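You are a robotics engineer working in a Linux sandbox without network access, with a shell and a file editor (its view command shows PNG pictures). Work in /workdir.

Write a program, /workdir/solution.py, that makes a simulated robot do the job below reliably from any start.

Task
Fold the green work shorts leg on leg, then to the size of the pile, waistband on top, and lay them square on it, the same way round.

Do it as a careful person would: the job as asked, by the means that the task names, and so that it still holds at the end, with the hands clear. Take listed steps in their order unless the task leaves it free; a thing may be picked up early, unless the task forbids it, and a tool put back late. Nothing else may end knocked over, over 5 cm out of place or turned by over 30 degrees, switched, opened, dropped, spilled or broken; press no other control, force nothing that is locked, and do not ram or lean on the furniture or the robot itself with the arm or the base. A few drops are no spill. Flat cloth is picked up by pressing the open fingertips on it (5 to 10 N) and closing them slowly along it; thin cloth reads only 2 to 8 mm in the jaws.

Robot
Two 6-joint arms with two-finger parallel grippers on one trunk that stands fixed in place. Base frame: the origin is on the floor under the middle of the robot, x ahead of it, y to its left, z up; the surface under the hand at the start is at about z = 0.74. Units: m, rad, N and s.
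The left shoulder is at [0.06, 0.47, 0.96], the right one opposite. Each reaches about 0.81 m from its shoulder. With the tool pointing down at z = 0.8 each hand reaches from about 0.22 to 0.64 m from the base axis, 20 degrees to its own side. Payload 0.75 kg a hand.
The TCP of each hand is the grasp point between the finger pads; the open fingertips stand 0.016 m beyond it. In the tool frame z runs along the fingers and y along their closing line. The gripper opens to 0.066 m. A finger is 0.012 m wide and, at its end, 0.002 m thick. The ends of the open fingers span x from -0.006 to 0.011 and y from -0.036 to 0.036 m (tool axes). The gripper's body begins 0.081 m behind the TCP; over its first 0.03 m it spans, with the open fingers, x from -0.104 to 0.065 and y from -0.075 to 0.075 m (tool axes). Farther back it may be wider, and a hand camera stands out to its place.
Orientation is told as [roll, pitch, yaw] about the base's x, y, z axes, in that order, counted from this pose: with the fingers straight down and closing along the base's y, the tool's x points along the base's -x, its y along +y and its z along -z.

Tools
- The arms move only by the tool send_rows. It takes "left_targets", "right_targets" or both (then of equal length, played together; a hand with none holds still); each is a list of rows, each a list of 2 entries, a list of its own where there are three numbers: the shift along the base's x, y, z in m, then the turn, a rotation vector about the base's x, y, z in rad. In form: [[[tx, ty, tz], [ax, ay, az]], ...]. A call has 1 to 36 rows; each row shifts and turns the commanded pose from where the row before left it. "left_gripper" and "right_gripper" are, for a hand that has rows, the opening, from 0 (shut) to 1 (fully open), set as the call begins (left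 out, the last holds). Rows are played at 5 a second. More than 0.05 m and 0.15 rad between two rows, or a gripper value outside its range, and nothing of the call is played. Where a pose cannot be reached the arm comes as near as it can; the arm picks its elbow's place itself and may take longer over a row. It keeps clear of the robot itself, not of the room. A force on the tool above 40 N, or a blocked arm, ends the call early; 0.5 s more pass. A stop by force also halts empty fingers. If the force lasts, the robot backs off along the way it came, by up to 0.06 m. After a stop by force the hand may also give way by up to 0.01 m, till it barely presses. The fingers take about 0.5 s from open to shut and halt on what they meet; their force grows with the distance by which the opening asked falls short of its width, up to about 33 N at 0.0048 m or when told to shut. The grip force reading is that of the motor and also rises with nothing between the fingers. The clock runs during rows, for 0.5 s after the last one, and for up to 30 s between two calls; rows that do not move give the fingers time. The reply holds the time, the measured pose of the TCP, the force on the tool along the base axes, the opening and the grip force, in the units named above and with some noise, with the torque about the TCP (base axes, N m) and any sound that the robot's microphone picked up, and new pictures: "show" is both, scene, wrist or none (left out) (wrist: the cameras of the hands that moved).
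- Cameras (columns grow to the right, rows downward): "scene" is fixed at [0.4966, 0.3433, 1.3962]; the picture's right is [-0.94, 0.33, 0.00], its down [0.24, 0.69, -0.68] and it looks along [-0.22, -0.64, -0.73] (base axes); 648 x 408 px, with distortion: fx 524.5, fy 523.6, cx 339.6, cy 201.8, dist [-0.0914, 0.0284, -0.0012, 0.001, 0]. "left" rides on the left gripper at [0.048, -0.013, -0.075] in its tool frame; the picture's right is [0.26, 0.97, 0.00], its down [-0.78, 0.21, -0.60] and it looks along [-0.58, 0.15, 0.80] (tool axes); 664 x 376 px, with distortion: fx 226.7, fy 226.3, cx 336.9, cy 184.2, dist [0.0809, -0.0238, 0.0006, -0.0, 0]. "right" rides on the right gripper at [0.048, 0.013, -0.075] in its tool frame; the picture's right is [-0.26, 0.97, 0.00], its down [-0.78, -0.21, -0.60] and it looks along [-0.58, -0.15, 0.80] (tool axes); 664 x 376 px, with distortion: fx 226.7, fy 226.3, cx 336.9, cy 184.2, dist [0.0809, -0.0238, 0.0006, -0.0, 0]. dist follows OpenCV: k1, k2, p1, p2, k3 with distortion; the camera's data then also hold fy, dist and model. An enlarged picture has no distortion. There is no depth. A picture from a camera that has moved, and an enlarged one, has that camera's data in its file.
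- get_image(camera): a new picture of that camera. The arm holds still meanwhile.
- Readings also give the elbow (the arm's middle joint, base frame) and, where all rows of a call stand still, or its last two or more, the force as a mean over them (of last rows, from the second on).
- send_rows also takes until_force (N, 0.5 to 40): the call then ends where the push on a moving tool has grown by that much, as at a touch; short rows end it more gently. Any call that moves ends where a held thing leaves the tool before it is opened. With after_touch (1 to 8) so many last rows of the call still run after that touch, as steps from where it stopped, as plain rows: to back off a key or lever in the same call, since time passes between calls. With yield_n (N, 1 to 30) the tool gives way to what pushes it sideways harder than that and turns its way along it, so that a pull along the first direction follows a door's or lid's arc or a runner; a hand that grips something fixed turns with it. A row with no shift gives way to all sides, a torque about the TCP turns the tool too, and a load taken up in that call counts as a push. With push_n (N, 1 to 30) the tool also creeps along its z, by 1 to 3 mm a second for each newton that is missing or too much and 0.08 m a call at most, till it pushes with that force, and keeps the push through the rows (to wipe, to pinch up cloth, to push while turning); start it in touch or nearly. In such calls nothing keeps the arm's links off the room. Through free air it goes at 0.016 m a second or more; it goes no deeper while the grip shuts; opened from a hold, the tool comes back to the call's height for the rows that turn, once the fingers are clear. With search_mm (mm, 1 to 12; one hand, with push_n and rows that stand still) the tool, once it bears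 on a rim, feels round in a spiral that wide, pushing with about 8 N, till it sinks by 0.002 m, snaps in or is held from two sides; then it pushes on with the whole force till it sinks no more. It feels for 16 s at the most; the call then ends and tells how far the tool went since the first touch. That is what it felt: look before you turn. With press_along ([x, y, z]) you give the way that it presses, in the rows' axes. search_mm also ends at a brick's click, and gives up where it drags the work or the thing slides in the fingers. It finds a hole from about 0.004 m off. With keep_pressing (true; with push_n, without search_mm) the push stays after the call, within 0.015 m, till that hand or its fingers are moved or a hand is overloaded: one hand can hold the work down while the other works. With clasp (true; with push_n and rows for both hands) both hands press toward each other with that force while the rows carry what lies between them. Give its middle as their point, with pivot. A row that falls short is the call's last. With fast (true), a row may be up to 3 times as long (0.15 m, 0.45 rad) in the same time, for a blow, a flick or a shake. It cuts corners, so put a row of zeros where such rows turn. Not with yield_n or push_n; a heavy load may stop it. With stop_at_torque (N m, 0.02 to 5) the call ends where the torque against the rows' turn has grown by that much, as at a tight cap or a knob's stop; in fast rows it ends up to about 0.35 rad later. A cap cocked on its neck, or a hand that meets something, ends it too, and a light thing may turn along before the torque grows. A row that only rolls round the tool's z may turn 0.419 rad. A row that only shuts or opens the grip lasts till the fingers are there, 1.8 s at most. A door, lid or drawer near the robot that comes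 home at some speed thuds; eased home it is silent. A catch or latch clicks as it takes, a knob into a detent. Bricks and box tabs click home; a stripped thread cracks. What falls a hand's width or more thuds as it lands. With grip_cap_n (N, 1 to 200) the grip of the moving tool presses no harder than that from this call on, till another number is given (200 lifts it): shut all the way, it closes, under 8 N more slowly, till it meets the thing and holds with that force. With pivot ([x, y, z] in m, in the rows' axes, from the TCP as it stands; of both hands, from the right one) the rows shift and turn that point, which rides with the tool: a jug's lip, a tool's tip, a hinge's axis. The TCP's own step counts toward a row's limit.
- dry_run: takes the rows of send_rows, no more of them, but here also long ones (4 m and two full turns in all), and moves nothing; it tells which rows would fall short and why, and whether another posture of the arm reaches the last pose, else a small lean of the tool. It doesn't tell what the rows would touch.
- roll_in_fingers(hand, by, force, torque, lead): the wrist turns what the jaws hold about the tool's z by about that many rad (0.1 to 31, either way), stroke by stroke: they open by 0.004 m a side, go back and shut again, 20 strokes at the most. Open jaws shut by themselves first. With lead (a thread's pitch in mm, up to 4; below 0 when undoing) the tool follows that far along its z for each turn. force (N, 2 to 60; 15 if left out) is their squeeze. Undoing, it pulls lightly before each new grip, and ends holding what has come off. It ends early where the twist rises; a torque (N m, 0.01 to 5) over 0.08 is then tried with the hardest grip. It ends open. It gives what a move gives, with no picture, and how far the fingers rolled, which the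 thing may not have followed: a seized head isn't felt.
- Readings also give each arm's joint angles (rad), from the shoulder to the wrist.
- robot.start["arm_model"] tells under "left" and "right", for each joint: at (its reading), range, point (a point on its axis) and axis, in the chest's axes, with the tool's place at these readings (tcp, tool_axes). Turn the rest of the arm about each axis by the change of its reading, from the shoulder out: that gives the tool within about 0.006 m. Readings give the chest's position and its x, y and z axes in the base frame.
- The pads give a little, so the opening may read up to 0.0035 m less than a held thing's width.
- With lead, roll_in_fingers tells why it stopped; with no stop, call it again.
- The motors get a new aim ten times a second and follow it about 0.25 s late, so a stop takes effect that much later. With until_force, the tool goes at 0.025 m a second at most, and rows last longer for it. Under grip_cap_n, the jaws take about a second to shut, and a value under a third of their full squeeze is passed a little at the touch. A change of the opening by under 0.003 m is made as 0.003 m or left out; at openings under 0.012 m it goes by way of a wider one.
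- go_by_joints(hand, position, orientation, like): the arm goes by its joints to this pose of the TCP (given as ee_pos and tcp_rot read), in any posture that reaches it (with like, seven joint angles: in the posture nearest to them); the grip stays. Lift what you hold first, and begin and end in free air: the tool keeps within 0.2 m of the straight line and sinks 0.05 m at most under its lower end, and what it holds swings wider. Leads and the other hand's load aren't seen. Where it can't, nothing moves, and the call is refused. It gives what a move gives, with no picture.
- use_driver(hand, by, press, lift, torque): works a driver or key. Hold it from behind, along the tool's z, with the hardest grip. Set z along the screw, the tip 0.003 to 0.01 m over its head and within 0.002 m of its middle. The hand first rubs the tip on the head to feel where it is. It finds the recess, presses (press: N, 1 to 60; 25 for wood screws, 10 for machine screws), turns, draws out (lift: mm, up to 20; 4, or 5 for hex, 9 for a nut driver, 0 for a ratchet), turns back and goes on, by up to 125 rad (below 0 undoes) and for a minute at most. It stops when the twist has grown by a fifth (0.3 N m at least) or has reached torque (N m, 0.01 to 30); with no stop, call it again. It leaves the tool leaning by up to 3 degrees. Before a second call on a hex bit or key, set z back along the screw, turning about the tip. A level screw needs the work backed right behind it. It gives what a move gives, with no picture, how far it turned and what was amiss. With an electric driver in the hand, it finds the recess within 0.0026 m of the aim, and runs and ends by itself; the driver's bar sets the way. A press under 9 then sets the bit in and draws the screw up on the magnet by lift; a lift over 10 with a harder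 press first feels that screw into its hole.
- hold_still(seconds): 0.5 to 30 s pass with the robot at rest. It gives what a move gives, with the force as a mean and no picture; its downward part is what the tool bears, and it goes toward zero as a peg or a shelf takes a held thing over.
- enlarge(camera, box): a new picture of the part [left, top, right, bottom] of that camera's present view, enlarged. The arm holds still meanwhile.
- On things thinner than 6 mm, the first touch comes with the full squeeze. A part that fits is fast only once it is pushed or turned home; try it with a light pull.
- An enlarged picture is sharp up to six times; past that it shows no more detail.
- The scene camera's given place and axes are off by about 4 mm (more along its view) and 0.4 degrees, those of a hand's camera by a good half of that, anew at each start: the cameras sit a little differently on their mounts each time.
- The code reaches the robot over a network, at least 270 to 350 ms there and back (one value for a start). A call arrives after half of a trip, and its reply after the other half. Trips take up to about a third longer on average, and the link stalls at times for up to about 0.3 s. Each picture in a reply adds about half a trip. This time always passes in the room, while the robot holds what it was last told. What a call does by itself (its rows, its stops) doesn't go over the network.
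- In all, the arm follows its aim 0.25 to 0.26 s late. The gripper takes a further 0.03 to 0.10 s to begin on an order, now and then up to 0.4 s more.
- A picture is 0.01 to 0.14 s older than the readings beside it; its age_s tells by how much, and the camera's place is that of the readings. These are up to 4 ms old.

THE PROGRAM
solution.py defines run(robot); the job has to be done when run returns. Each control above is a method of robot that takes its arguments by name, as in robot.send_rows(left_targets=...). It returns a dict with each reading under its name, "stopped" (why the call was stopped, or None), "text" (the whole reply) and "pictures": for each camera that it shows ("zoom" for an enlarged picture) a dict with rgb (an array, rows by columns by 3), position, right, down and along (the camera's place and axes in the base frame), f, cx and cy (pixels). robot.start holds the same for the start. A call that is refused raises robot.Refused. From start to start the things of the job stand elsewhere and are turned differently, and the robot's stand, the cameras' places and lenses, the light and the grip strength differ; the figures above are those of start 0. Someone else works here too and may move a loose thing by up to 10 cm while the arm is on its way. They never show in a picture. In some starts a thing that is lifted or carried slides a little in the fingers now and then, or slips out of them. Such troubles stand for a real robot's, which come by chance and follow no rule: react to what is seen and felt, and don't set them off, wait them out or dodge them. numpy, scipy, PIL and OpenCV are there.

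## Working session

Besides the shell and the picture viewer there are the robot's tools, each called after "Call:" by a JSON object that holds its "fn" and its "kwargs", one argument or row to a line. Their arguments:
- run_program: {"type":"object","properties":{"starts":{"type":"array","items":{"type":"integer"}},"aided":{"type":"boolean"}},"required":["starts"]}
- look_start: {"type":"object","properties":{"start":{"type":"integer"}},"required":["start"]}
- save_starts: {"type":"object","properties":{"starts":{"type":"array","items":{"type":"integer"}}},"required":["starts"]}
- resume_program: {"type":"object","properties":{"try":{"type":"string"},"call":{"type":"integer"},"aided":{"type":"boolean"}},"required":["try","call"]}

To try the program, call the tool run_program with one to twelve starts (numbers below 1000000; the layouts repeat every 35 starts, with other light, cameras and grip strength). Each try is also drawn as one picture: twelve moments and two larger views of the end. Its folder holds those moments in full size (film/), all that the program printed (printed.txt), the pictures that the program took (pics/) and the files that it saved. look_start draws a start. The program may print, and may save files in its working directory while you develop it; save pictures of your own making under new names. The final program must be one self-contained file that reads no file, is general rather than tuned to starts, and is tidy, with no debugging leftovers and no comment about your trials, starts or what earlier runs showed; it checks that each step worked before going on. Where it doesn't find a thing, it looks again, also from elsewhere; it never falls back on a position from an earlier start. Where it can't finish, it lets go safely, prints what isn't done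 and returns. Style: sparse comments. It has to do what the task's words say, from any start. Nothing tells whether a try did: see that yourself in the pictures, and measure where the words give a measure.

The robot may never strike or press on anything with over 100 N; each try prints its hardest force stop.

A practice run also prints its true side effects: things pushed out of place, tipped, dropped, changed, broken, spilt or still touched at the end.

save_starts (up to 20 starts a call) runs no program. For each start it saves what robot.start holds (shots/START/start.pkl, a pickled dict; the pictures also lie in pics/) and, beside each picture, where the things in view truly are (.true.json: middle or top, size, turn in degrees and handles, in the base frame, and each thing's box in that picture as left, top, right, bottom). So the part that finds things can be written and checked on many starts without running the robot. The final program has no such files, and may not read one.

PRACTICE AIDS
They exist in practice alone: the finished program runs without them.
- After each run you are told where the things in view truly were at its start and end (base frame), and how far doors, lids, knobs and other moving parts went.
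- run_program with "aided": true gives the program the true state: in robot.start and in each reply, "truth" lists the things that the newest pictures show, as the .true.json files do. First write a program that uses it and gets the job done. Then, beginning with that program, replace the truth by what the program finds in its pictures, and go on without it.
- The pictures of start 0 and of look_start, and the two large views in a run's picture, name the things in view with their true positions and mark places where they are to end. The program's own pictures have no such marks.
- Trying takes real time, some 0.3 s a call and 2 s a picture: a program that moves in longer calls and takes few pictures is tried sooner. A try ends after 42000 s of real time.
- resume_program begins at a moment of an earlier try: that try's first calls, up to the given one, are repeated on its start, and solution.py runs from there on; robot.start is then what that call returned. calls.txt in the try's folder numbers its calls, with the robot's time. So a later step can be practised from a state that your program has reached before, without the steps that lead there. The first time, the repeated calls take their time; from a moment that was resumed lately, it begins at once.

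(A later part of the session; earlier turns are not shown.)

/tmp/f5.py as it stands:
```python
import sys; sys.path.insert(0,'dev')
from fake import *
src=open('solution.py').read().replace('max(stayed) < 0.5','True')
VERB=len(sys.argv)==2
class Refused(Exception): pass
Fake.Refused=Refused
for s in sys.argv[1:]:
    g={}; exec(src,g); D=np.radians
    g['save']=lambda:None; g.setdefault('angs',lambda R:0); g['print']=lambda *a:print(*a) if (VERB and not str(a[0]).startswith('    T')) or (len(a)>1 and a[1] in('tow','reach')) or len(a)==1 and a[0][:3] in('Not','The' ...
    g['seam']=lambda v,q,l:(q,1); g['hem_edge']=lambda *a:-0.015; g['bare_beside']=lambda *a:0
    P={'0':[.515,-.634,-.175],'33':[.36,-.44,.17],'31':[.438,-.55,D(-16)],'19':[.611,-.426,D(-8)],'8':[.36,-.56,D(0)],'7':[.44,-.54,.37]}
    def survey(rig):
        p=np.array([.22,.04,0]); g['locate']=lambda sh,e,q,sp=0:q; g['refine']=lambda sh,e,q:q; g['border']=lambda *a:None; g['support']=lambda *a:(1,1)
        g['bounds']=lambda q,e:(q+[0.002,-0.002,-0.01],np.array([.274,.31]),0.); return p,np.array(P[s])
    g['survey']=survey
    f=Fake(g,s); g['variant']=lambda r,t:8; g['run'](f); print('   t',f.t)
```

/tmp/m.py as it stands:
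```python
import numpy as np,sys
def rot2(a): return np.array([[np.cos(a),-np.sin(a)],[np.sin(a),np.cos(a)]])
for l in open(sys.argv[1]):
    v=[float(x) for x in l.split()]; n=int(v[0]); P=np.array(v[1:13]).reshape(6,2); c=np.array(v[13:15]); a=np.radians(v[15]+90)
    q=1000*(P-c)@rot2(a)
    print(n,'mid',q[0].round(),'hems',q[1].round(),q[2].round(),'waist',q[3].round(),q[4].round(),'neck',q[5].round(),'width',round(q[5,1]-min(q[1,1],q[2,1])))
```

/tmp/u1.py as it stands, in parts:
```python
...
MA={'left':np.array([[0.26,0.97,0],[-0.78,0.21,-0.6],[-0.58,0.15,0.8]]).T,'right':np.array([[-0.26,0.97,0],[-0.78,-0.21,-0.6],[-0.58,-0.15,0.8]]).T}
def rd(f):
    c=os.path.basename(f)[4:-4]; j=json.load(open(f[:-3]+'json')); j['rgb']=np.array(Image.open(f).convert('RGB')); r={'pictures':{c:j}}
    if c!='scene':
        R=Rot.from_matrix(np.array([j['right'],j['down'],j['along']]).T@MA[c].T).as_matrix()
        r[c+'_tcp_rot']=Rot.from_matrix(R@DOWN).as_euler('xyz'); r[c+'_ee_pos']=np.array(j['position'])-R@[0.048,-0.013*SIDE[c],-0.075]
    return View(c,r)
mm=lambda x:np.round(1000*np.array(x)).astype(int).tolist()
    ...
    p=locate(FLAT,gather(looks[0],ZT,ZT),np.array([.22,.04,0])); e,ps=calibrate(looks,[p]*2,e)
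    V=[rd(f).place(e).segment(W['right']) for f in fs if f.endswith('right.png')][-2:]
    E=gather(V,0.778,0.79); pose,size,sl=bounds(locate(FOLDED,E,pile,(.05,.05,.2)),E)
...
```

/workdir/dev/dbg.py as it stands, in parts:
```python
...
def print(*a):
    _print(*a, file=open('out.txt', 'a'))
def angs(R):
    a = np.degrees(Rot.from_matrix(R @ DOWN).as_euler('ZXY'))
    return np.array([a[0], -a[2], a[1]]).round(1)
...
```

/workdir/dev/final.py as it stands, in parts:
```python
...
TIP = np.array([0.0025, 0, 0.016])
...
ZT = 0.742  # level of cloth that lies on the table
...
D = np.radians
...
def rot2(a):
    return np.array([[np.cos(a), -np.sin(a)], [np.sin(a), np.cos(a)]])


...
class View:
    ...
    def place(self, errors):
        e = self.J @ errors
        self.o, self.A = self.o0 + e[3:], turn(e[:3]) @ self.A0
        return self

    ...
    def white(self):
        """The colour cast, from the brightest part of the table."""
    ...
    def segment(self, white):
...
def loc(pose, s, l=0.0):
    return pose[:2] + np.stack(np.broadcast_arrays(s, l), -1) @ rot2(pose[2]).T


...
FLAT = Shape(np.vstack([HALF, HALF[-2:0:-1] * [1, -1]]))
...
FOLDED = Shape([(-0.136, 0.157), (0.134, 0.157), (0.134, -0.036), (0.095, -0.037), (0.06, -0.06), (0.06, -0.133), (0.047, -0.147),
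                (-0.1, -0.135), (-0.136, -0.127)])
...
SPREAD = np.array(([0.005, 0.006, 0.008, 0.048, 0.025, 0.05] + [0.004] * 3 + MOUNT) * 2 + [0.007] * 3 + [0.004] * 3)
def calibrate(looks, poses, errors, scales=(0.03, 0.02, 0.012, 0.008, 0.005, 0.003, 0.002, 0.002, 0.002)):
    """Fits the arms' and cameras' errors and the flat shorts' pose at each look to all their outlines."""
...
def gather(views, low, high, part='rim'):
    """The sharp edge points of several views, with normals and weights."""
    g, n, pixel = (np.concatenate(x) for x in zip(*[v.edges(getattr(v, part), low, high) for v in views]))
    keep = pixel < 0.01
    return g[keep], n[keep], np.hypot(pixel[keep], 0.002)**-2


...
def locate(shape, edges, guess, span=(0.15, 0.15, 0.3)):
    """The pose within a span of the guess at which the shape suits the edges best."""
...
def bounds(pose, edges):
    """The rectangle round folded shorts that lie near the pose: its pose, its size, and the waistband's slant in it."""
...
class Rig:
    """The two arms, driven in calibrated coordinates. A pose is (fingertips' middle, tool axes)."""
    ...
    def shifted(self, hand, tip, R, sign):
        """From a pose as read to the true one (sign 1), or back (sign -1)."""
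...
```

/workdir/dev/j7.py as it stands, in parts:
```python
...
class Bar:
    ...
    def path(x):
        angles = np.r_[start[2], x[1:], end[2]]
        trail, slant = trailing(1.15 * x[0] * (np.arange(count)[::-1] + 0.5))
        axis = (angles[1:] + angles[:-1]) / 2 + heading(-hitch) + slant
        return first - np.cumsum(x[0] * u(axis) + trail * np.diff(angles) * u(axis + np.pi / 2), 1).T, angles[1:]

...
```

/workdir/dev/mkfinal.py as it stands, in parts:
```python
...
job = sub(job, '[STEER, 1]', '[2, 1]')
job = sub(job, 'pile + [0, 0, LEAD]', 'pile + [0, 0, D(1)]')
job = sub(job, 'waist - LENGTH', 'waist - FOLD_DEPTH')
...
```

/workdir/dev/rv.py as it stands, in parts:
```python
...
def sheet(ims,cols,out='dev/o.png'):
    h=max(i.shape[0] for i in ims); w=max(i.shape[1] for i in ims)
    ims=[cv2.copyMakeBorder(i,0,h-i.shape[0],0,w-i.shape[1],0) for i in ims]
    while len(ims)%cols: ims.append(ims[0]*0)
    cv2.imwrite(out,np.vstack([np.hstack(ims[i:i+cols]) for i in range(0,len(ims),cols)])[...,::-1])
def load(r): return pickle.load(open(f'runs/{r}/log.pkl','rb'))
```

Call:
{"fn": "run_program", "kwargs": {
  "starts": [1062,1063,1064,1065,1066,1067,1068,1069,1070,1071,1091,1094],
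  "aided": false
}}

```text
start 1062: the program ran to its end; ended at 147 s after 64 calls; force stops 0; side effects: none; picture: runs/028_start1062/film.png
truly, at the start (base frame, m): green work shorts middle [0.418, 0.07, 0.743], its own corners (two of the hem, then the upper outer ends) [[0.18, 0.387, 0.746], [0.18, -0.247, 0.746], [0.659, -0.129, 0.747], [0.659, 0.264, 0.751]], the middle of its top edge [0.66, 0.07, 0.742], 100% lying open
truly, at the end (base frame, m): green work shorts middle [0.416, -0.468, 0.782], its own corners (two of the hem, then the upper outer ends) [[0.504, -0.632, 0.787], [0.481, -0.648, 0.77], [0.579, -0.478, 0.793], [0.571, -0.489, 0.775]], the middle of its top edge [0.542, -0.309, 0.776], 32% lying open; folded work shorts middle [0.44, -0.489, 0.764], turned -81.0 degrees; folded work shorts middle [0.423, -0.488, 0.748], turned -83.0 degrees
The shorts lie folded on the pile.

start 1063: the program ran to its end; ended at 136 s after 60 calls; force stops 0; side effects: none; picture: runs/028_start1063/film.png
truly, at the start (base frame, m): green work shorts middle [0.447, 0.082, 0.743], its own corners (two of the hem, then the upper outer ends) [[0.229, 0.413, 0.747], [0.191, -0.22, 0.747], [0.676, -0.13, 0.747], [0.699, 0.262, 0.751]], the middle of its top edge [0.689, 0.068, 0.742], 100% lying open; folded work shorts middle [0.476, -0.549, 0.764], turned -97.0 degrees; folded work shorts middle [0.458, -0.541, 0.748], turned -99.0 degrees
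truly, at the end (base frame, m): green work shorts middle [0.457, -0.541, 0.782], its own corners (two of the hem, then the upper outer ends) [[0.535, -0.703, 0.779], [0.488, -0.713, 0.767], [0.607, -0.597, 0.794], [0.597, -0.608, 0.774]], the middle of its top edge [0.617, -0.428, 0.776], 31% lying open; folded work shorts middle [0.476, -0.549, 0.764], turned -97.0 degrees; folded work shorts middle [0.458, -0.541, 0.748], turned -99.0 degrees; laundry detergent middle [0.75, -0.67, 0.881], turned -82.0 degrees
The shorts lie folded on the pile.

start 1064: the program ran to its end; ended at 141 s after 63 calls; force stops 0; side effects: none; picture: runs/028_start1064/film.png
truly, at the start (base frame, m): green work shorts middle [0.418, 0.02, 0.743], its own corners (two of the hem, then the upper outer ends) [[0.18, 0.337, 0.746], [0.18, -0.297, 0.746], [0.659, -0.179, 0.747], [0.659, 0.214, 0.751]], the middle of its top edge [0.66, 0.02, 0.742], 100% lying open
truly, at the end (base frame, m): green work shorts middle [0.475, -0.502, 0.782], its own corners (two of the hem, then the upper outer ends) [[0.557, -0.667, 0.786], [0.53, -0.676, 0.773], [0.629, -0.554, 0.789], [0.624, -0.539, 0.774]], the middle of its top edge [0.618, -0.363, 0.782], 31% lying open; folded work shorts middle [0.497, -0.521, 0.764], turned -91.0 degrees; folded work shorts middle [0.477, -0.521, 0.748], turned -93.0 degrees; laundry detergent middle [0.75, -0.67, 0.881], turned -82.0 degrees
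The shorts lie folded on the pile.

start 1065: the program ran to its end; ended at 149 s after 66 calls; force stops 0; side effects: none; picture: runs/028_start1065/film.png
truly, at the start (base frame, m): green work shorts middle [0.418, -0.03, 0.743], its own corners (two of the hem, then the upper outer ends) [[0.18, 0.287, 0.746], [0.18, -0.347, 0.746], [0.659, -0.229, 0.747], [0.659, 0.164, 0.751]], the middle of its top edge [0.66, -0.03, 0.742], 100% lying open; folded work shorts middle [0.388, -0.557, 0.764], turned -86.0 degrees; folded work shorts middle [0.369, -0.558, 0.748], turned -89.0 degrees
truly, at the end (base frame, m): green work shorts middle [0.353, -0.553, 0.782], its own corners (two of the hem, then the upper outer ends) [[0.437, -0.714, 0.782], [0.413, -0.716, 0.764], [0.516, -0.582, 0.791], [0.501, -0.59, 0.775]], the middle of its top edge [0.482, -0.407, 0.774], 30% lying open; folded work shorts middle [0.388, -0.557, 0.764], turned -86.0 degrees; folded work shorts middle [0.369, -0.558, 0.748], turned -89.0 degrees
Not done: laying the shorts neatly and square on the pile (they lie 0.019 m and 4 degrees off the pile).

start 1066: the program ran to its end; ended at 145 s after 63 calls; force stops 0; side effects: none; picture: runs/028_start1066/film.png
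truly, at the start (base frame, m): green work shorts middle [0.418, 0.07, 0.743], its own corners (two of the hem, then the upper outer ends) [[0.18, 0.387, 0.746], [0.18, -0.247, 0.746], [0.659, -0.129, 0.747], [0.659, 0.264, 0.751]], the middle of its top edge [0.66, 0.07, 0.742], 100% lying open
truly, at the end (base frame, m): green work shorts middle [0.364, -0.454, 0.782], its own corners (two of the hem, then the upper outer ends) [[0.491, -0.584, 0.79], [0.465, -0.602, 0.773], [0.525, -0.435, 0.794], [0.526, -0.442, 0.777]], the middle of its top edge [0.451, -0.274, 0.781], 31% lying open; folded work shorts middle [0.387, -0.466, 0.764], turned -68.0 degrees; folded work shorts middle [0.362, -0.46, 0.748], turned -71.0 degrees
The shorts lie folded on the pile.

start 1067: the program ran to its end; ended at 135 s after 60 calls; force stops 0; side effects: none; picture: runs/028_start1067/film.png
truly, at the start (base frame, m): green work shorts middle [0.518, 0.12, 0.743], its own corners (two of the hem, then the upper outer ends) [[0.28, 0.437, 0.746], [0.28, -0.197, 0.746], [0.76, -0.078, 0.747], [0.759, 0.315, 0.751]], the middle of its top edge [0.76, 0.12, 0.742], 100% lying open; folded work shorts middle [0.472, -0.42, 0.764], turned -92.0 degrees
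truly, at the end (base frame, m): green work shorts middle [0.456, -0.399, 0.782], its own corners (two of the hem, then the upper outer ends) [[0.506, -0.588, 0.782], [0.493, -0.566, 0.773], [0.602, -0.445, 0.794], [0.609, -0.449, 0.777]], the middle of its top edge [0.608, -0.267, 0.778], 31% lying open; folded work shorts middle [0.472, -0.42, 0.764], turned -92.0 degrees; folded work shorts middle [0.452, -0.419, 0.748], turned -94.0 degrees
The shorts lie folded on the pile.

start 1068: the program ran to its end; ended at 140 s after 65 calls; force stops 0; side effects: none; picture: runs/028_start1068/film.png
truly, at the start (base frame, m): green work shorts middle [0.418, 0.02, 0.743], its own corners (two of the hem, then the upper outer ends) [[0.18, 0.337, 0.746], [0.18, -0.297, 0.746], [0.66, -0.178, 0.747], [0.659, 0.215, 0.751]], the middle of its top edge [0.66, 0.02, 0.742], 100% lying open
truly, at the end (base frame, m): green work shorts middle [0.473, -0.47, 0.782], its own corners (two of the hem, then the upper outer ends) [[0.593, -0.612, 0.78], [0.553, -0.627, 0.773], [0.625, -0.503, 0.792], [0.621, -0.508, 0.774]], the middle of its top edge [0.597, -0.327, 0.777], 30% lying open; folded work shorts middle [0.486, -0.482, 0.764], turned -84.0 degrees; folded work shorts middle [0.468, -0.482, 0.748], turned -86.0 degrees
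The shorts lie folded on the pile.

start 1069: the program ran to its end; ended at 143 s after 62 calls; force stops 0; side effects: none; picture: runs/028_start1069/film.png
truly, at the start (base frame, m): green work shorts middle [0.518, 0.12, 0.743], its own corners (two of the hem, then the upper outer ends) [[0.28, 0.437, 0.746], [0.28, -0.197, 0.746], [0.76, -0.079, 0.747], [0.759, 0.314, 0.751]], the middle of its top edge [0.76, 0.12, 0.742], 100% lying open
truly, at the end (base frame, m): green work shorts middle [0.59, -0.408, 0.782], its own corners (two of the hem, then the upper outer ends) [[0.652, -0.584, 0.781], [0.6, -0.591, 0.768], [0.74, -0.466, 0.793], [0.729, -0.465, 0.773]], the middle of its top edge [0.745, -0.289, 0.78], 31% lying open; folded work shorts middle [0.611, -0.426, 0.764], turned -98.0 degrees; folded work shorts middle [0.594, -0.417, 0.748], turned -100.0 degrees; laundry detergent middle [0.85, -0.57, 0.881], turned -82.0 degrees
The shorts lie folded on the pile.

start 1070: the program ran to its end; ended at 137 s after 64 calls; force stops 0; side effects: none; picture: runs/028_start1070/film.png
truly, at the start (base frame, m): green work shorts middle [0.418, 0.02, 0.743], its own corners (two of the hem, then the upper outer ends) [[0.18, 0.337, 0.746], [0.18, -0.297, 0.746], [0.659, -0.179, 0.747], [0.659, 0.214, 0.751]], the middle of its top edge [0.66, 0.02, 0.742], 100% lying open
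truly, at the end (base frame, m): green work shorts middle [0.377, -0.484, 0.782], its own corners (two of the hem, then the upper outer ends) [[0.429, -0.642, 0.79], [0.394, -0.663, 0.772], [0.518, -0.561, 0.794], [0.512, -0.56, 0.774]], the middle of its top edge [0.549, -0.389, 0.78], 31% lying open; folded work shorts middle [0.394, -0.504, 0.764], turned -101.0 degrees; folded work shorts middle [0.38, -0.493, 0.748], turned -104.0 degrees
The shorts lie folded on the pile.

start 1071: the program ran to its end; ended at 144 s after 65 calls; force stops 0; side effects: none; picture: runs/028_start1071/film.png
truly, at the start (base frame, m): green work shorts middle [0.418, -0.03, 0.743], its own corners (two of the hem, then the upper outer ends) [[0.18, 0.287, 0.746], [0.18, -0.347, 0.746], [0.659, -0.229, 0.747], [0.659, 0.164, 0.751]], the middle of its top edge [0.66, -0.03, 0.742], 100% lying open
truly, at the end (base frame, m): green work shorts middle [0.496, -0.569, 0.781], its own corners (two of the hem, then the upper outer ends) [[0.551, -0.749, 0.777], [0.522, -0.761, 0.765], [0.639, -0.633, 0.793], [0.636, -0.615, 0.773]], the middle of its top edge [0.651, -0.45, 0.787], 32% lying open; folded work shorts middle [0.51, -0.592, 0.764], turned -99.0 degrees; folded work shorts middle [0.495, -0.583, 0.748], turned -102.0 degrees; laundry detergent middle [0.75, -0.72, 0.881], turned -82.0 degrees
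The shorts lie folded on the pile.

start 1091: the program ran to its end; ended at 145 s after 64 calls; force stops 0; side effects: none; picture: runs/028_start1091/film.png
truly, at the start (base frame, m): green work shorts middle [0.418, 0.02, 0.743], its own corners (two of the hem, then the upper outer ends) [[0.18, 0.337, 0.746], [0.18, -0.297, 0.746], [0.659, -0.179, 0.747], [0.659, 0.214, 0.751]], the middle of its top edge [0.66, 0.02, 0.742], 100% lying open
truly, at the end (base frame, m): green work shorts middle [0.468, -0.482, 0.782], its own corners (two of the hem, then the upper outer ends) [[0.529, -0.653, 0.784], [0.499, -0.657, 0.773], [0.621, -0.536, 0.793], [0.611, -0.543, 0.774]], the middle of its top edge [0.627, -0.363, 0.775], 31% lying open; folded work shorts middle [0.485, -0.502, 0.764], turned -95.0 degrees; folded work shorts middle [0.465, -0.496, 0.748], turned -97.0 degrees; laundry detergent middle [0.75, -0.67, 0.881], turned -82.0 degrees
The shorts lie folded on the pile.

start 1094: the program ran to its end; ended at 151 s after 65 calls; force stops 0; side effects: none; picture: runs/028_start1094/film.png
truly, at the start (base frame, m): green work shorts middle [0.418, 0.02, 0.743], its own corners (two of the hem, then the upper outer ends) [[0.18, 0.337, 0.746], [0.18, -0.297, 0.746], [0.66, -0.178, 0.747], [0.659, 0.215, 0.751]], the middle of its top edge [0.66, 0.02, 0.742], 100% lying open
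truly, at the end (base frame, m): green work shorts middle [0.4, -0.525, 0.782], its own corners (two of the hem, then the upper outer ends) [[0.465, -0.695, 0.799], [0.455, -0.696, 0.773], [0.552, -0.58, 0.789], [0.547, -0.568, 0.774]], the middle of its top edge [0.544, -0.386, 0.782], 31% lying open; folded work shorts middle [0.413, -0.548, 0.764], turned -93.0 degrees; folded work shorts middle [0.392, -0.544, 0.748], turned -96.0 degrees
The shorts lie folded on the pile.
```

```bash
cd /workdir; cat > /tmp/028.txt <<'EOF'
1062 0.416 -0.468 0.504 -0.632 0.481 -0.648 0.579 -0.478 0.571 -0.489 0.542 -0.309 0.44 -0.489 -81
1063 0.457 -0.541 0.535 -0.703 0.488 -0.713 0.607 -0.597 0.597 -0.608 0.617 -0.428 0.476 -0.549 -97
1064 0.475 -0.502 0.557 -0.667 0.53 -0.676 0.629 -0.554 0.624 -0.539 0.618 -0.363 0.497 -0.521 -91
1065 0.353 -0.553 0.437 -0.714 0.413 -0.716 0.516 -0.582 0.501 -0.59 0.482 -0.407 0.388 -0.557 -86
1066 0.364 -0.454 0.491 -0.584 0.465 -0.602 0.525 -0.435 0.526 -0.442 0.451 -0.274 0.387 -0.466 -68
1067 0.456 -0.399 0.506 -0.588 0.493 -0.566 0.602 -0.445 0.609 -0.449 0.608 -0.267 0.472 -0.42 -92
1068 0.473 -0.47 0.593 -0.612 0.553 -0.627 0.625 -0.503 0.621 -0.508 0.597 -0.327 0.486 -0.482 -84
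1069 0.59 -0.408 0.652 -0.584 0.6 -0.591 0.74 -0.466 0.729 -0.465 0.745 -0.289 0.611 -0.426 -98
1070 0.377 -0.484 0.429 -0.642 0.394 -0.663 0.518 -0.561 0.512 -0.56 0.549 -0.389 0.394 -0.504 -101
1071 0.496 -0.569 0.551 -0.749 0.522 -0.761 0.639 -0.633 0.636 -0.615 0.651 -0.45 0.51 -0.592 -99
1091 0.468 -0.482 0.529 -0.653 0.499 -0.657 0.621 -0.536 0.611 -0.543 0.627 -0.363 0.485 -0.502 -95
1094 0.4 -0.525 0.465 -0.695 0.455 -0.696 0.552 -0.58 0.547 -0.568 0.544 -0.386 0.413 -0.548 -93
EOF
python3 /tmp/m.py /tmp/028.txt; python3 /tmp/u1.py 028
```

```text
1062 mid [-20.  24.] hems [  41. -151.] [  16. -163.] waist [139. -11.] [129. -20.] neck [129. 162.] width 325
1063 mid [-20.   6.] hems [  77. -146.] [  32. -161.] waist [136. -32.] [127. -44.] neck [125. 137.] width 299
1064 mid [-22.  19.] hems [  63. -145.] [  36. -154.] waist [133. -31.] [127. -16.] neck [118. 160.] width 314
1065 mid [-35.   6.] hems [  38. -160.] [  14. -160.] waist [126. -34.] [110. -41.] neck [104. 143.] width 303
1066 mid [-17.  20.] hems [  52. -148.] [  21. -155.] waist [140. -23.] [138. -30.] neck [131. 154.] width 309
1067 mid [-17.  20.] hems [  40. -167.] [  26. -145.] waist [131. -20.] [138. -24.] neck [131. 158.] width 324
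1068 mid [-12.  13.] hems [  93. -140.] [  51. -151.] waist [136. -35.] [132. -40.] neck [127. 143.] width 294
1069 mid [-23.  15.] hems [  63. -151.] [  12. -165.] waist [133. -22.] [122. -22.] neck [114. 154.] width 319
1070 mid [-21.  16.] hems [  61. -129.] [  30. -156.] waist [133. -32.] [127. -32.] neck [130. 142.] width 299
1071 mid [-17.  21.] hems [  65. -149.] [  38. -165.] waist [134. -20.] [128.  -3.] neck [117. 162.] width 327
1091 mid [-19.  18.] hems [  57. -147.] [  27. -153.] waist [138. -22.] [129. -30.] neck [129. 151.] width 304
1094 mid [-14.  22.] hems [  60. -144.] [  50. -146.] waist [140. -25.] [135. -13.] neck [122. 169.] width 314
1062 size [280, 310] extent [285, 316] shift [-6, 12] turn 0.6
1063 size [271, 299] extent [279, 301] shift [-6, -2] turn 0.1
1064 size [271, 300] extent [274, 305] shift [-9, 4] turn 1.7
1065 size [284, 290] extent [286, 296] shift [-18, 5] turn 2.5
1066 size [283, 300] extent [286, 307] shift [-1, 7] turn 1.6
1067 size [274, 315] extent [279, 319] shift [-7, 5] turn -1.2
1068 size [269, 291] extent [274, 293] shift [-2, -1] turn 0.8
1069 size [264, 307] extent [276, 316] shift [-3, 0] turn 4.7
1070 size [272, 296] extent [275, 299] shift [-8, 7] turn -0.8
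1071 size [268, 316] extent [270, 321] shift [-3, 6] turn 1.5
1091 size [278, 300] extent [283, 303] shift [-7, 3] turn 0.4
1094 size [278, 307] extent [284, 326] shift [2, 2] turn 2.7
```

View /workdir/dev/o.png

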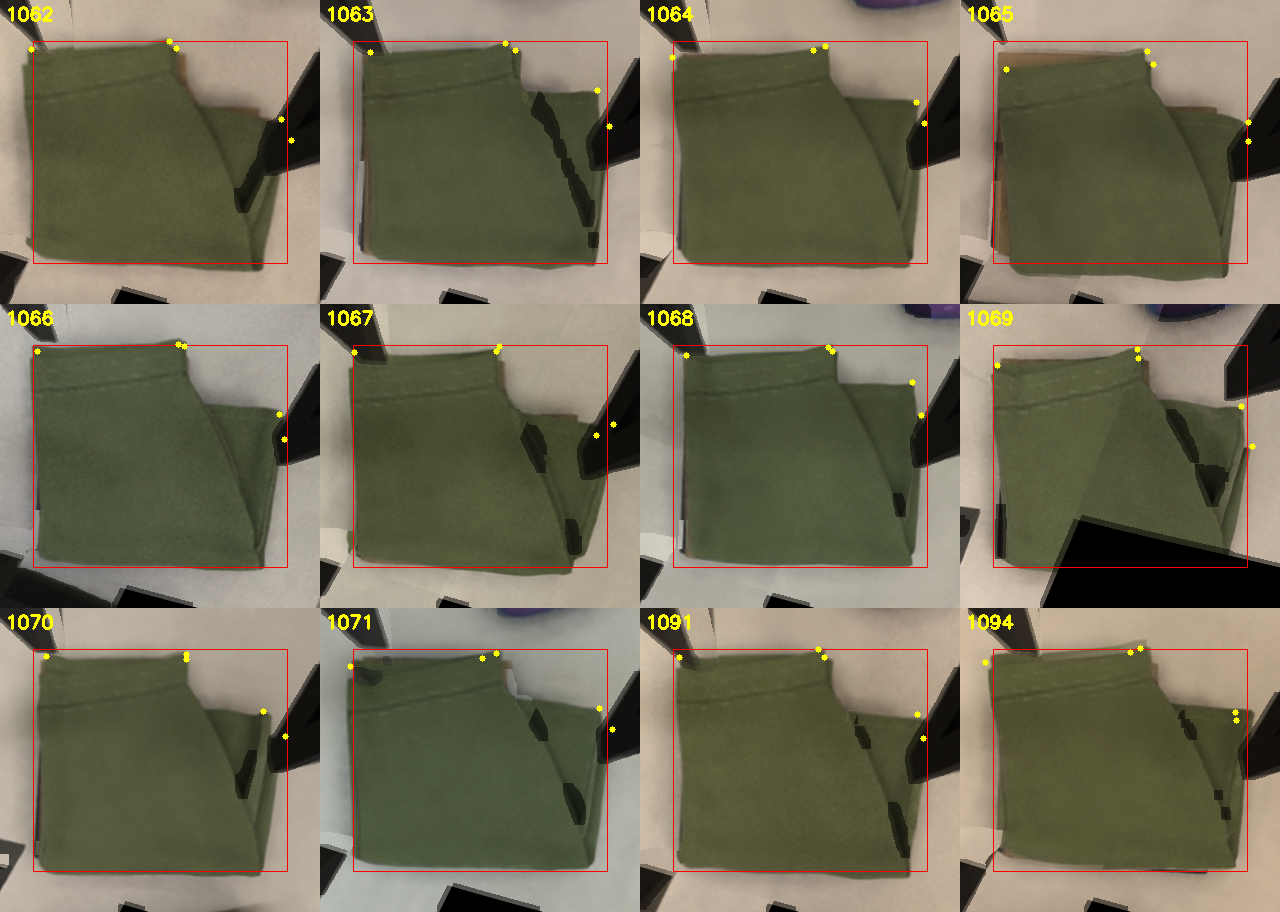

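```bash
cd /workdir; cat > /tmp/u7.py <<'EOF'
src=open('/tmp/u1.py').read(); exec(src[:src.index('ims=[]')])
def toolof(f,e):
    j=json.load(open(f[:-3]+'json')); R=Rot.from_matrix(np.array([j['right'],j['down'],j['along']]).T@MA['right'].T).as_matrix()
    g=Rig.__new__(Rig); g.errors=e
    return g.shifted('right',np.array(j['position'])-R@[0.048,0.013,-0.075]+R@TIP,R,1)
ims=[]
for b in sys.argv[1:]:
  for l in open(f'/tmp/{b}.txt'):
    v=[float(x) for x in l.split()]; n=int(v[0]); P=np.array(v[1:13]).reshape(6,2); pile=np.r_[v[13:15],D(v[15]+90)]
    fs=sorted(glob.glob(f'runs/{b}_start{n}/pics/*.png')); by={}
    for f in fs: by.setdefault(os.path.basename(f)[:3],[]).append(f)
    ks=sorted(by); looks=[[rd(f) for f in by[k]] for k in ks if len(by[k])==3][:2]
    W={x.camera:x.white() for x in looks[0]}; e=np.zeros(len(SPREAD))
    for lk in looks:
        for x in lk: x.place(e).segment(W[x.camera])
    p=locate(FLAT,gather(looks[0],ZT,ZT),np.array([.22,.04,0])); e,ps=calibrate(looks,[p]*2,e)
    g=lambda q:mm((np.array(q)[...,:2]-pile[:2])@rot2(pile[2]))
    R_=[f for f in fs if f.endswith('right.png')]; T=[toolof(f,e) for f in R_[-7:-2]]
    V=[rd(f).place(e).segment(W['left']) for f in fs if f.endswith('left.png')][-8:-6]
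    a=D(50); E=gather(V,ZT+.008,ZT+.016); pk,size,sl=bounds(locate(FOLDED,E,np.array([.44,-.05,.96]),(.04,.04,.16)),E)
    print(n,'mid',g(P[0]),'pk',mm(size),'hitch',mm((T[0][0][:2]-pk[:2])@rot2(pk[2])),'tips',*[g(t[0])+[round(angs(t[1])[0]+90-np.degrees(pile[2]))] for t in T[1:]],round(T[-1][0][2],3))
    im=np.array(Image.open(R_[-3]).convert('RGB'))[::-1,::-1]; im=np.clip(im*(170/np.percentile(im[...,1],85)),0,255).astype('u1')[110:370,130:530].copy()
    cv2.putText(im,f'{n} {g(P[0])}',(5,20),0,0.6,(255,255,0),2); ims.append(im)
sheet(ims[-12:],4)
EOF
python3 /tmp/u7.py 027 028
```

```text
1050 mid [-17, 14] pk [278, 313] hitch [-118, -87] tips [106, 41, 52] [27, -38, 28] [-46, -67, 12] [-115, -93, 1] 0.801
1051 mid [-11, 24] pk [272, 319] hitch [-116, -90] tips [98, 55, 40] [12, -24, 20] [-53, -59, 6] [-108, -98, 1] 0.803
1052 mid [-17, 23] pk [273, 313] hitch [-118, -92] tips [85, 42, 40] [21, -47, 29] [-52, -94, 15] [-110, -92, 2] 0.801
1053 mid [-17, 19] pk [275, 310] hitch [-114, -92] tips [108, 43, 56] [24, -37, 28] [-46, -72, 13] [-112, -94, 2] 0.801
1054 mid [-22, 18] pk [277, 313] hitch [-115, -88] tips [98, 51, 42] [10, -22, 21] [-53, -58, 9] [-116, -82, -1] 0.799
1055 mid [-28, 21] pk [280, 307] hitch [-124, -89] tips [99, 49, 48] [10, -33, 24] [-49, -71, 13] [-122, -96, 1] 0.802
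1056 mid [-5, 19] pk [277, 320] hitch [-119, -85] tips [131, -42, 68] [45, -90, 36] [-46, -79, 10] [-107, -94, 1] 0.801
1057 mid [-18, 9] pk [275, 304] hitch [-117, -90] tips [89, 56, 38] [18, -3, 20] [-65, -47, 4] [-110, -92, 2] 0.81
1058 mid [-16, 11] pk [280, 311] hitch [-112, -91] tips [111, 39, 58] [3, -35, 20] [-57, -77, 12] [-113, -92, 1] 0.801
1059 mid [-4, 23] pk [287, 318] hitch [-110, -92] tips [92, 25, 45] [5, -30, 19] [-56, -63, 6] [-109, -100, 1] 0.8
1060 mid [-14, 19] pk [271, 302] hitch [-113, -93] tips [95, 13, 47] [21, -23, 21] [-46, -58, 8] [-106, -95, 1] 0.8
1061 mid [-22, 17] pk [274, 315] hitch [-112, -89] tips [104, 56, 50] [4, -19, 21] [-59, -77, 12] [-117, -90, 1] 0.797
1062 mid [-20, 24] pk [279, 325] hitch [-122, -81] tips [114, 43, 56] [13, -27, 22] [-64, -49, 6] [-117, -82, 1] 0.801
1063 mid [-20, 6] pk [276, 293] hitch [-109, -100] tips [93, 40, 52] [14, -44, 26] [-52, -79, 11] [-111, -107, 1] 0.801
1064 mid [-22, 19] pk [274, 304] hitch [-115, -97] tips [103, 39, 54] [17, -45, 28] [-41, -83, 16] [-113, -101, 2] 0.803
1065 mid [-35, 6] pk [279, 292] hitch [-107, -96] tips [84, 50, 39] [17, -41, 27] [-32, -99, 21] [-117, -91, 0] 0.802
1066 mid [-17, 20] pk [280, 317] hitch [-113, -83] tips [96, 59, 33] [13, -14, 17] [-58, -42, 4] [-108, -88, 1] 0.805
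1067 mid [-17, 20] pk [276, 334] hitch [-114, -80] tips [97, 9, 50] [32, -50, 34] [-47, -69, 14] [-116, -79, 0] 0.801
1068 mid [-12, 13] pk [270, 295] hitch [-120, -98] tips [96, 22, 50] [24, -37, 27] [-43, -78, 13] [-112, -107, 1] 0.8
1069 mid [-23, 15] pk [282, 313] hitch [-109, -90] tips [72, 10, 57] [35, -77, 39] [-51, -108, 19] [-115, -98, 2] 0.8
1070 mid [-21, 16] pk [280, 299] hitch [-113, -96] tips [102, 37, 51] [24, -20, 24] [-51, -70, 11] [-113, -94, 0] 0.801
1071 mid [-17, 21] pk [278, 324] hitch [-109, -93] tips [99, 28, 49] [21, -45, 27] [-52, -74, 9] [-108, -99, 1] 0.802
1091 mid [-19, 18] pk [283, 313] hitch [-111, -89] tips [91, 12, 48] [15, -46, 26] [-49, -79, 13] [-113, -99, 1] 0.803
1094 mid [-14, 22] pk [275, 315] hitch [-110, -93] tips [107, 47, 52] [25, -39, 26] [-34, -80, 15] [-110, -104, 1] 0.801
```

View /workdir/dev/o.png

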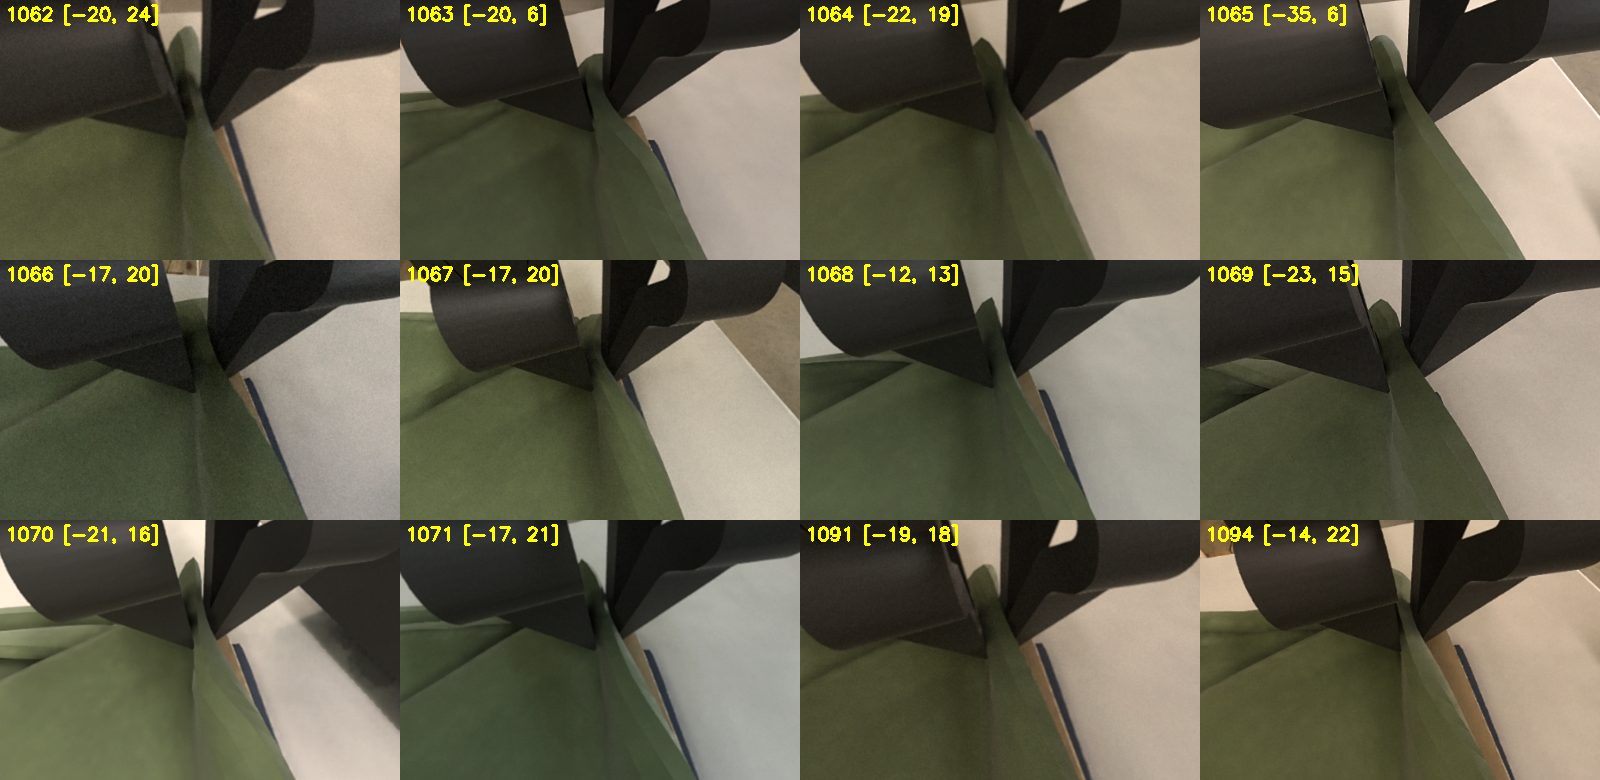

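```bash
cd /workdir; python3 - <<'EOF'
s=open('dev/mkfinal.py').read()
s=s.replace("'pile + [0, 0, D(1)]')","'np.r_[loc(pile, 0.003), pile[2] + D(1)]')"); open('dev/mkfinal.py','w').write(s)
EOF
python3 dev/mkfinal.py && diff dev/final.py solution.py; cp dev/final.py solution.py && python3 /tmp/f5.py 19 31 2>&1 | grep -v '!! hands' | tail -4; md5sum solution.py
```

```text
897c897
<         places, angles = tow_path(pose, np.r_[loc(pile, 0.003), pile[2] + D(1)], hitch)
---
>         places, angles = tow_path(pose, pile + [0, 0, D(1)], hitch)
Not done: laying the shorts neatly and square on the pile (they leave part of the pile bare).
   t 112.29999999999995
Not done: laying the shorts neatly and square on the pile (they leave part of the pile bare).
   t 111.09999999999998
c9ae219c82d56ba5c352391a4a897934  solution.py
```

Call:
{"fn": "run_program", "kwargs": {
  "starts": [1072,1073,1074,1075,1076,1077,1078,1079,1080,1081,1082,1083],
  "aided": false
}}

```text
start 1072: the program ran to its end; ended at 135 s after 59 calls; force stops 0; side effects: none; picture: runs/029_start1072/film.png
truly, at the start (base frame, m): green work shorts middle [0.468, 0.07, 0.743], its own corners (two of the hem, then the upper outer ends) [[0.23, 0.387, 0.746], [0.23, -0.247, 0.746], [0.709, -0.129, 0.747], [0.709, 0.264, 0.751]], the middle of its top edge [0.71, 0.07, 0.742], 100% lying open
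truly, at the end (base frame, m): green work shorts middle [0.479, -0.48, 0.783], its own corners (two of the hem, then the upper outer ends) [[0.613, -0.612, 0.79], [0.59, -0.612, 0.772], [0.639, -0.452, 0.791], [0.637, -0.465, 0.779]], the middle of its top edge [0.557, -0.297, 0.776], 31% lying open; folded work shorts middle [0.502, -0.485, 0.764], turned -64.0 degrees; folded work shorts middle [0.474, -0.477, 0.748], turned -67.0 degrees
The shorts lie folded on the pile.

start 1073: the program ran to its end; ended at 141 s after 64 calls; force stops 0; side effects: none; picture: runs/029_start1073/film.png
truly, at the start (base frame, m): green work shorts middle [0.418, -0.03, 0.743], its own corners (two of the hem, then the upper outer ends) [[0.18, 0.287, 0.746], [0.18, -0.347, 0.746], [0.659, -0.229, 0.747], [0.659, 0.164, 0.751]], the middle of its top edge [0.66, -0.03, 0.742], 100% lying open; folded work shorts middle [0.351, -0.559, 0.764], turned -100.0 degrees; folded work shorts middle [0.336, -0.549, 0.748], turned -102.0 degrees
truly, at the end (base frame, m): green work shorts middle [0.336, -0.533, 0.782], its own corners (two of the hem, then the upper outer ends) [[0.371, -0.72, 0.786], [0.339, -0.73, 0.769], [0.483, -0.592, 0.796], [0.479, -0.589, 0.773]], the middle of its top edge [0.499, -0.414, 0.778], 32% lying open; folded work shorts middle [0.351, -0.559, 0.764], turned -100.0 degrees; folded work shorts middle [0.336, -0.549, 0.748], turned -102.0 degrees
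The shorts lie folded on the pile.

start 1074: the program ran to its end; ended at 136 s after 60 calls; force stops 0; side effects: none; picture: runs/029_start1074/film.png
truly, at the start (base frame, m): green work shorts middle [0.518, 0.12, 0.743], its own corners (two of the hem, then the upper outer ends) [[0.28, 0.437, 0.746], [0.28, -0.197, 0.746], [0.76, -0.079, 0.747], [0.759, 0.314, 0.751]], the middle of its top edge [0.76, 0.12, 0.742], 100% lying open; folded work shorts middle [0.465, -0.44, 0.764], turned -88.0 degrees; folded work shorts middle [0.446, -0.443, 0.748], turned -91.0 degrees
truly, at the end (base frame, m): green work shorts middle [0.448, -0.426, 0.781], its own corners (two of the hem, then the upper outer ends) [[0.527, -0.603, 0.781], [0.476, -0.617, 0.753], [0.606, -0.455, 0.791], [0.595, -0.467, 0.777]], the middle of its top edge [0.591, -0.286, 0.775], 32% lying open; folded work shorts middle [0.465, -0.44, 0.764], turned -88.0 degrees; folded work shorts middle [0.446, -0.443, 0.748], turned -91.0 degrees
The shorts lie folded on the pile.

start 1075: the program ran to its end; ended at 139 s after 62 calls; force stops 0; side effects: none; picture: runs/029_start1075/film.png
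truly, at the start (base frame, m): green work shorts middle [0.461, 0.129, 0.743], its own corners (two of the hem, then the upper outer ends) [[0.237, 0.456, 0.747], [0.21, -0.178, 0.747], [0.694, -0.079, 0.747], [0.71, 0.313, 0.751]], the middle of its top edge [0.703, 0.119, 0.742], 100% lying open
truly, at the end (base frame, m): green work shorts middle [0.467, -0.432, 0.782], its own corners (two of the hem, then the upper outer ends) [[0.554, -0.599, 0.785], [0.529, -0.614, 0.768], [0.631, -0.444, 0.794], [0.628, -0.444, 0.775]], the middle of its top edge [0.593, -0.27, 0.782], 32% lying open; folded work shorts middle [0.485, -0.453, 0.764], turned -83.0 degrees; folded work shorts middle [0.467, -0.452, 0.748], turned -85.0 degrees; lid middle [0.8, -0.62, 1.006], turned -82.0 degrees
The shorts lie folded on the pile.

start 1076: the program ran to its end; ended at 136 s after 60 calls; force stops 0; side effects: none; picture: runs/029_start1076/film.png
truly, at the start (base frame, m): green work shorts middle [0.469, 0.133, 0.743], its own corners (two of the hem, then the upper outer ends) [[0.242, 0.458, 0.746], [0.221, -0.176, 0.746], [0.704, -0.073, 0.747], [0.716, 0.319, 0.751]], the middle of its top edge [0.711, 0.125, 0.742], 100% lying open; folded work shorts middle [0.39, -0.453, 0.764], turned -90.0 degrees; folded work shorts middle [0.37, -0.455, 0.748], turned -93.0 degrees
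truly, at the end (base frame, m): green work shorts middle [0.377, -0.431, 0.782], its own corners (two of the hem, then the upper outer ends) [[0.441, -0.608, 0.785], [0.41, -0.622, 0.767], [0.537, -0.465, 0.791], [0.53, -0.467, 0.774]], the middle of its top edge [0.524, -0.289, 0.78], 32% lying open; folded work shorts middle [0.39, -0.453, 0.764], turned -90.0 degrees; folded work shorts middle [0.37, -0.455, 0.748], turned -93.0 degrees
The shorts lie folded on the pile.

start 1077: the program ran to its end; ended at 144 s after 65 calls; force stops 0; side effects: none; picture: runs/029_start1077/film.png
truly, at the start (base frame, m): green work shorts middle [0.418, 0.02, 0.743], its own corners (two of the hem, then the upper outer ends) [[0.18, 0.337, 0.746], [0.18, -0.297, 0.746], [0.66, -0.178, 0.747], [0.659, 0.215, 0.751]], the middle of its top edge [0.66, 0.02, 0.742], 100% lying open
truly, at the end (base frame, m): green work shorts middle [0.367, -0.506, 0.782], its own corners (two of the hem, then the upper outer ends) [[0.459, -0.66, 0.792], [0.437, -0.674, 0.773], [0.521, -0.537, 0.793], [0.515, -0.537, 0.774]], the middle of its top edge [0.495, -0.359, 0.778], 30% lying open; folded work shorts middle [0.377, -0.532, 0.764], turned -86.0 degrees; folded work shorts middle [0.358, -0.533, 0.748], turned -89.0 degrees
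The shorts lie folded on the pile.

start 1078: the program ran to its end; ended at 137 s after 60 calls; force stops 0; side effects: none; picture: runs/029_start1078/film.png
truly, at the start (base frame, m): green work shorts middle [0.47, 0.022, 0.743], its own corners (two of the hem, then the upper outer ends) [[0.235, 0.341, 0.747], [0.23, -0.293, 0.747], [0.71, -0.178, 0.747], [0.712, 0.214, 0.751]], the middle of its top edge [0.712, 0.02, 0.742], 100% lying open
truly, at the end (base frame, m): green work shorts middle [0.34, -0.559, 0.782], its own corners (two of the hem, then the upper outer ends) [[0.394, -0.729, 0.781], [0.365, -0.742, 0.77], [0.49, -0.622, 0.79], [0.488, -0.608, 0.773]], the middle of its top edge [0.497, -0.435, 0.786], 32% lying open; folded work shorts middle [0.352, -0.577, 0.764], turned -97.0 degrees; folded work shorts middle [0.334, -0.569, 0.748], turned -99.0 degrees
The shorts lie folded on the pile.

start 1079: the program ran to its end; ended at 145 s after 63 calls; force stops 0; side effects: none; picture: runs/029_start1079/film.png
truly, at the start (base frame, m): green work shorts middle [0.418, 0.02, 0.743], its own corners (two of the hem, then the upper outer ends) [[0.18, 0.337, 0.746], [0.18, -0.297, 0.746], [0.659, -0.179, 0.747], [0.659, 0.214, 0.751]], the middle of its top edge [0.66, 0.02, 0.742], 100% lying open
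truly, at the end (base frame, m): green work shorts middle [0.43, -0.486, 0.783], its own corners (two of the hem, then the upper outer ends) [[0.558, -0.617, 0.775], [0.53, -0.638, 0.773], [0.588, -0.481, 0.794], [0.582, -0.488, 0.775]], the middle of its top edge [0.528, -0.316, 0.776], 31% lying open; folded work shorts middle [0.449, -0.499, 0.764], turned -73.0 degrees; folded work shorts middle [0.428, -0.494, 0.748], turned -76.0 degrees
The shorts lie folded on the pile.

start 1080: the program ran to its end; ended at 136 s after 60 calls; force stops 0; side effects: none; picture: runs/029_start1080/film.png
truly, at the start (base frame, m): green work shorts middle [0.468, 0.07, 0.743], its own corners (two of the hem, then the upper outer ends) [[0.23, 0.387, 0.746], [0.23, -0.247, 0.746], [0.71, -0.128, 0.747], [0.709, 0.265, 0.751]], the middle of its top edge [0.71, 0.07, 0.742], 100% lying open; folded work shorts middle [0.428, -0.451, 0.764], turned -79.0 degrees
truly, at the end (base frame, m): green work shorts middle [0.417, -0.44, 0.782], its own corners (two of the hem, then the upper outer ends) [[0.524, -0.592, 0.784], [0.501, -0.599, 0.772], [0.575, -0.458, 0.789], [0.568, -0.472, 0.777]], the middle of its top edge [0.539, -0.288, 0.774], 31% lying open; folded work shorts middle [0.428, -0.451, 0.764], turned -79.0 degrees; folded work shorts middle [0.411, -0.449, 0.748], turned -82.0 degrees
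The shorts lie folded on the pile.

start 1081: the program ran to its end; ended at 137 s after 63 calls; force stops 0; side effects: none; picture: runs/029_start1081/film.png
truly, at the start (base frame, m): green work shorts middle [0.418, 0.02, 0.743], its own corners (two of the hem, then the upper outer ends) [[0.18, 0.337, 0.746], [0.18, -0.297, 0.746], [0.659, -0.179, 0.747], [0.659, 0.214, 0.751]], the middle of its top edge [0.66, 0.02, 0.742], 100% lying open
truly, at the end (base frame, m): green work shorts middle [0.428, -0.526, 0.781], its own corners (two of the hem, then the upper outer ends) [[0.448, -0.717, 0.788], [0.405, -0.721, 0.761], [0.571, -0.601, 0.795], [0.565, -0.595, 0.773]], the middle of its top edge [0.604, -0.428, 0.785], 33% lying open; folded work shorts middle [0.438, -0.55, 0.764], turned -106.0 degrees; folded work shorts middle [0.428, -0.535, 0.748], turned -109.0 degrees; lid middle [0.75, -0.67, 1.006], turned -82.0 degrees; laundry detergent middle [0.75, -0.67, 0.881], turned -82.0 degrees
The shorts lie folded on the pile.

start 1082: the program ran to its end; ended at 145 s after 64 calls; force stops 0; side effects: none; picture: runs/029_start1082/film.png
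truly, at the start (base frame, m): green work shorts middle [0.418, 0.02, 0.743], its own corners (two of the hem, then the upper outer ends) [[0.18, 0.337, 0.746], [0.18, -0.297, 0.746], [0.66, -0.178, 0.747], [0.659, 0.215, 0.751]], the middle of its top edge [0.66, 0.02, 0.742], 100% lying open
truly, at the end (base frame, m): green work shorts middle [0.454, -0.486, 0.782], its own corners (two of the hem, then the upper outer ends) [[0.523, -0.663, 0.759], [0.478, -0.67, 0.768], [0.604, -0.524, 0.791], [0.599, -0.537, 0.771]], the middle of its top edge [0.599, -0.359, 0.776], 33% lying open; folded work shorts middle [0.456, -0.506, 0.764], turned -93.0 degrees; folded work shorts middle [0.436, -0.503, 0.748], turned -95.0 degrees
The shorts lie folded on the pile.

start 1083: the program ran to its end; ended at 139 s after 63 calls; force stops 0; side effects: none; picture: runs/029_start1083/film.png
truly, at the start (base frame, m): green work shorts middle [0.418, 0.12, 0.743], its own corners (two of the hem, then the upper outer ends) [[0.18, 0.437, 0.746], [0.18, -0.197, 0.746], [0.66, -0.079, 0.747], [0.659, 0.314, 0.751]], the middle of its top edge [0.66, 0.12, 0.742], 100% lying open
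truly, at the end (base frame, m): green work shorts middle [0.336, -0.415, 0.782], its own corners (two of the hem, then the upper outer ends) [[0.449, -0.553, 0.784], [0.419, -0.579, 0.774], [0.494, -0.436, 0.792], [0.484, -0.444, 0.774]], the middle of its top edge [0.456, -0.264, 0.779], 31% lying open; folded work shorts middle [0.36, -0.435, 0.764], turned -80.0 degrees; folded work shorts middle [0.342, -0.433, 0.748], turned -82.0 degrees
The shorts lie folded on the pile.
```

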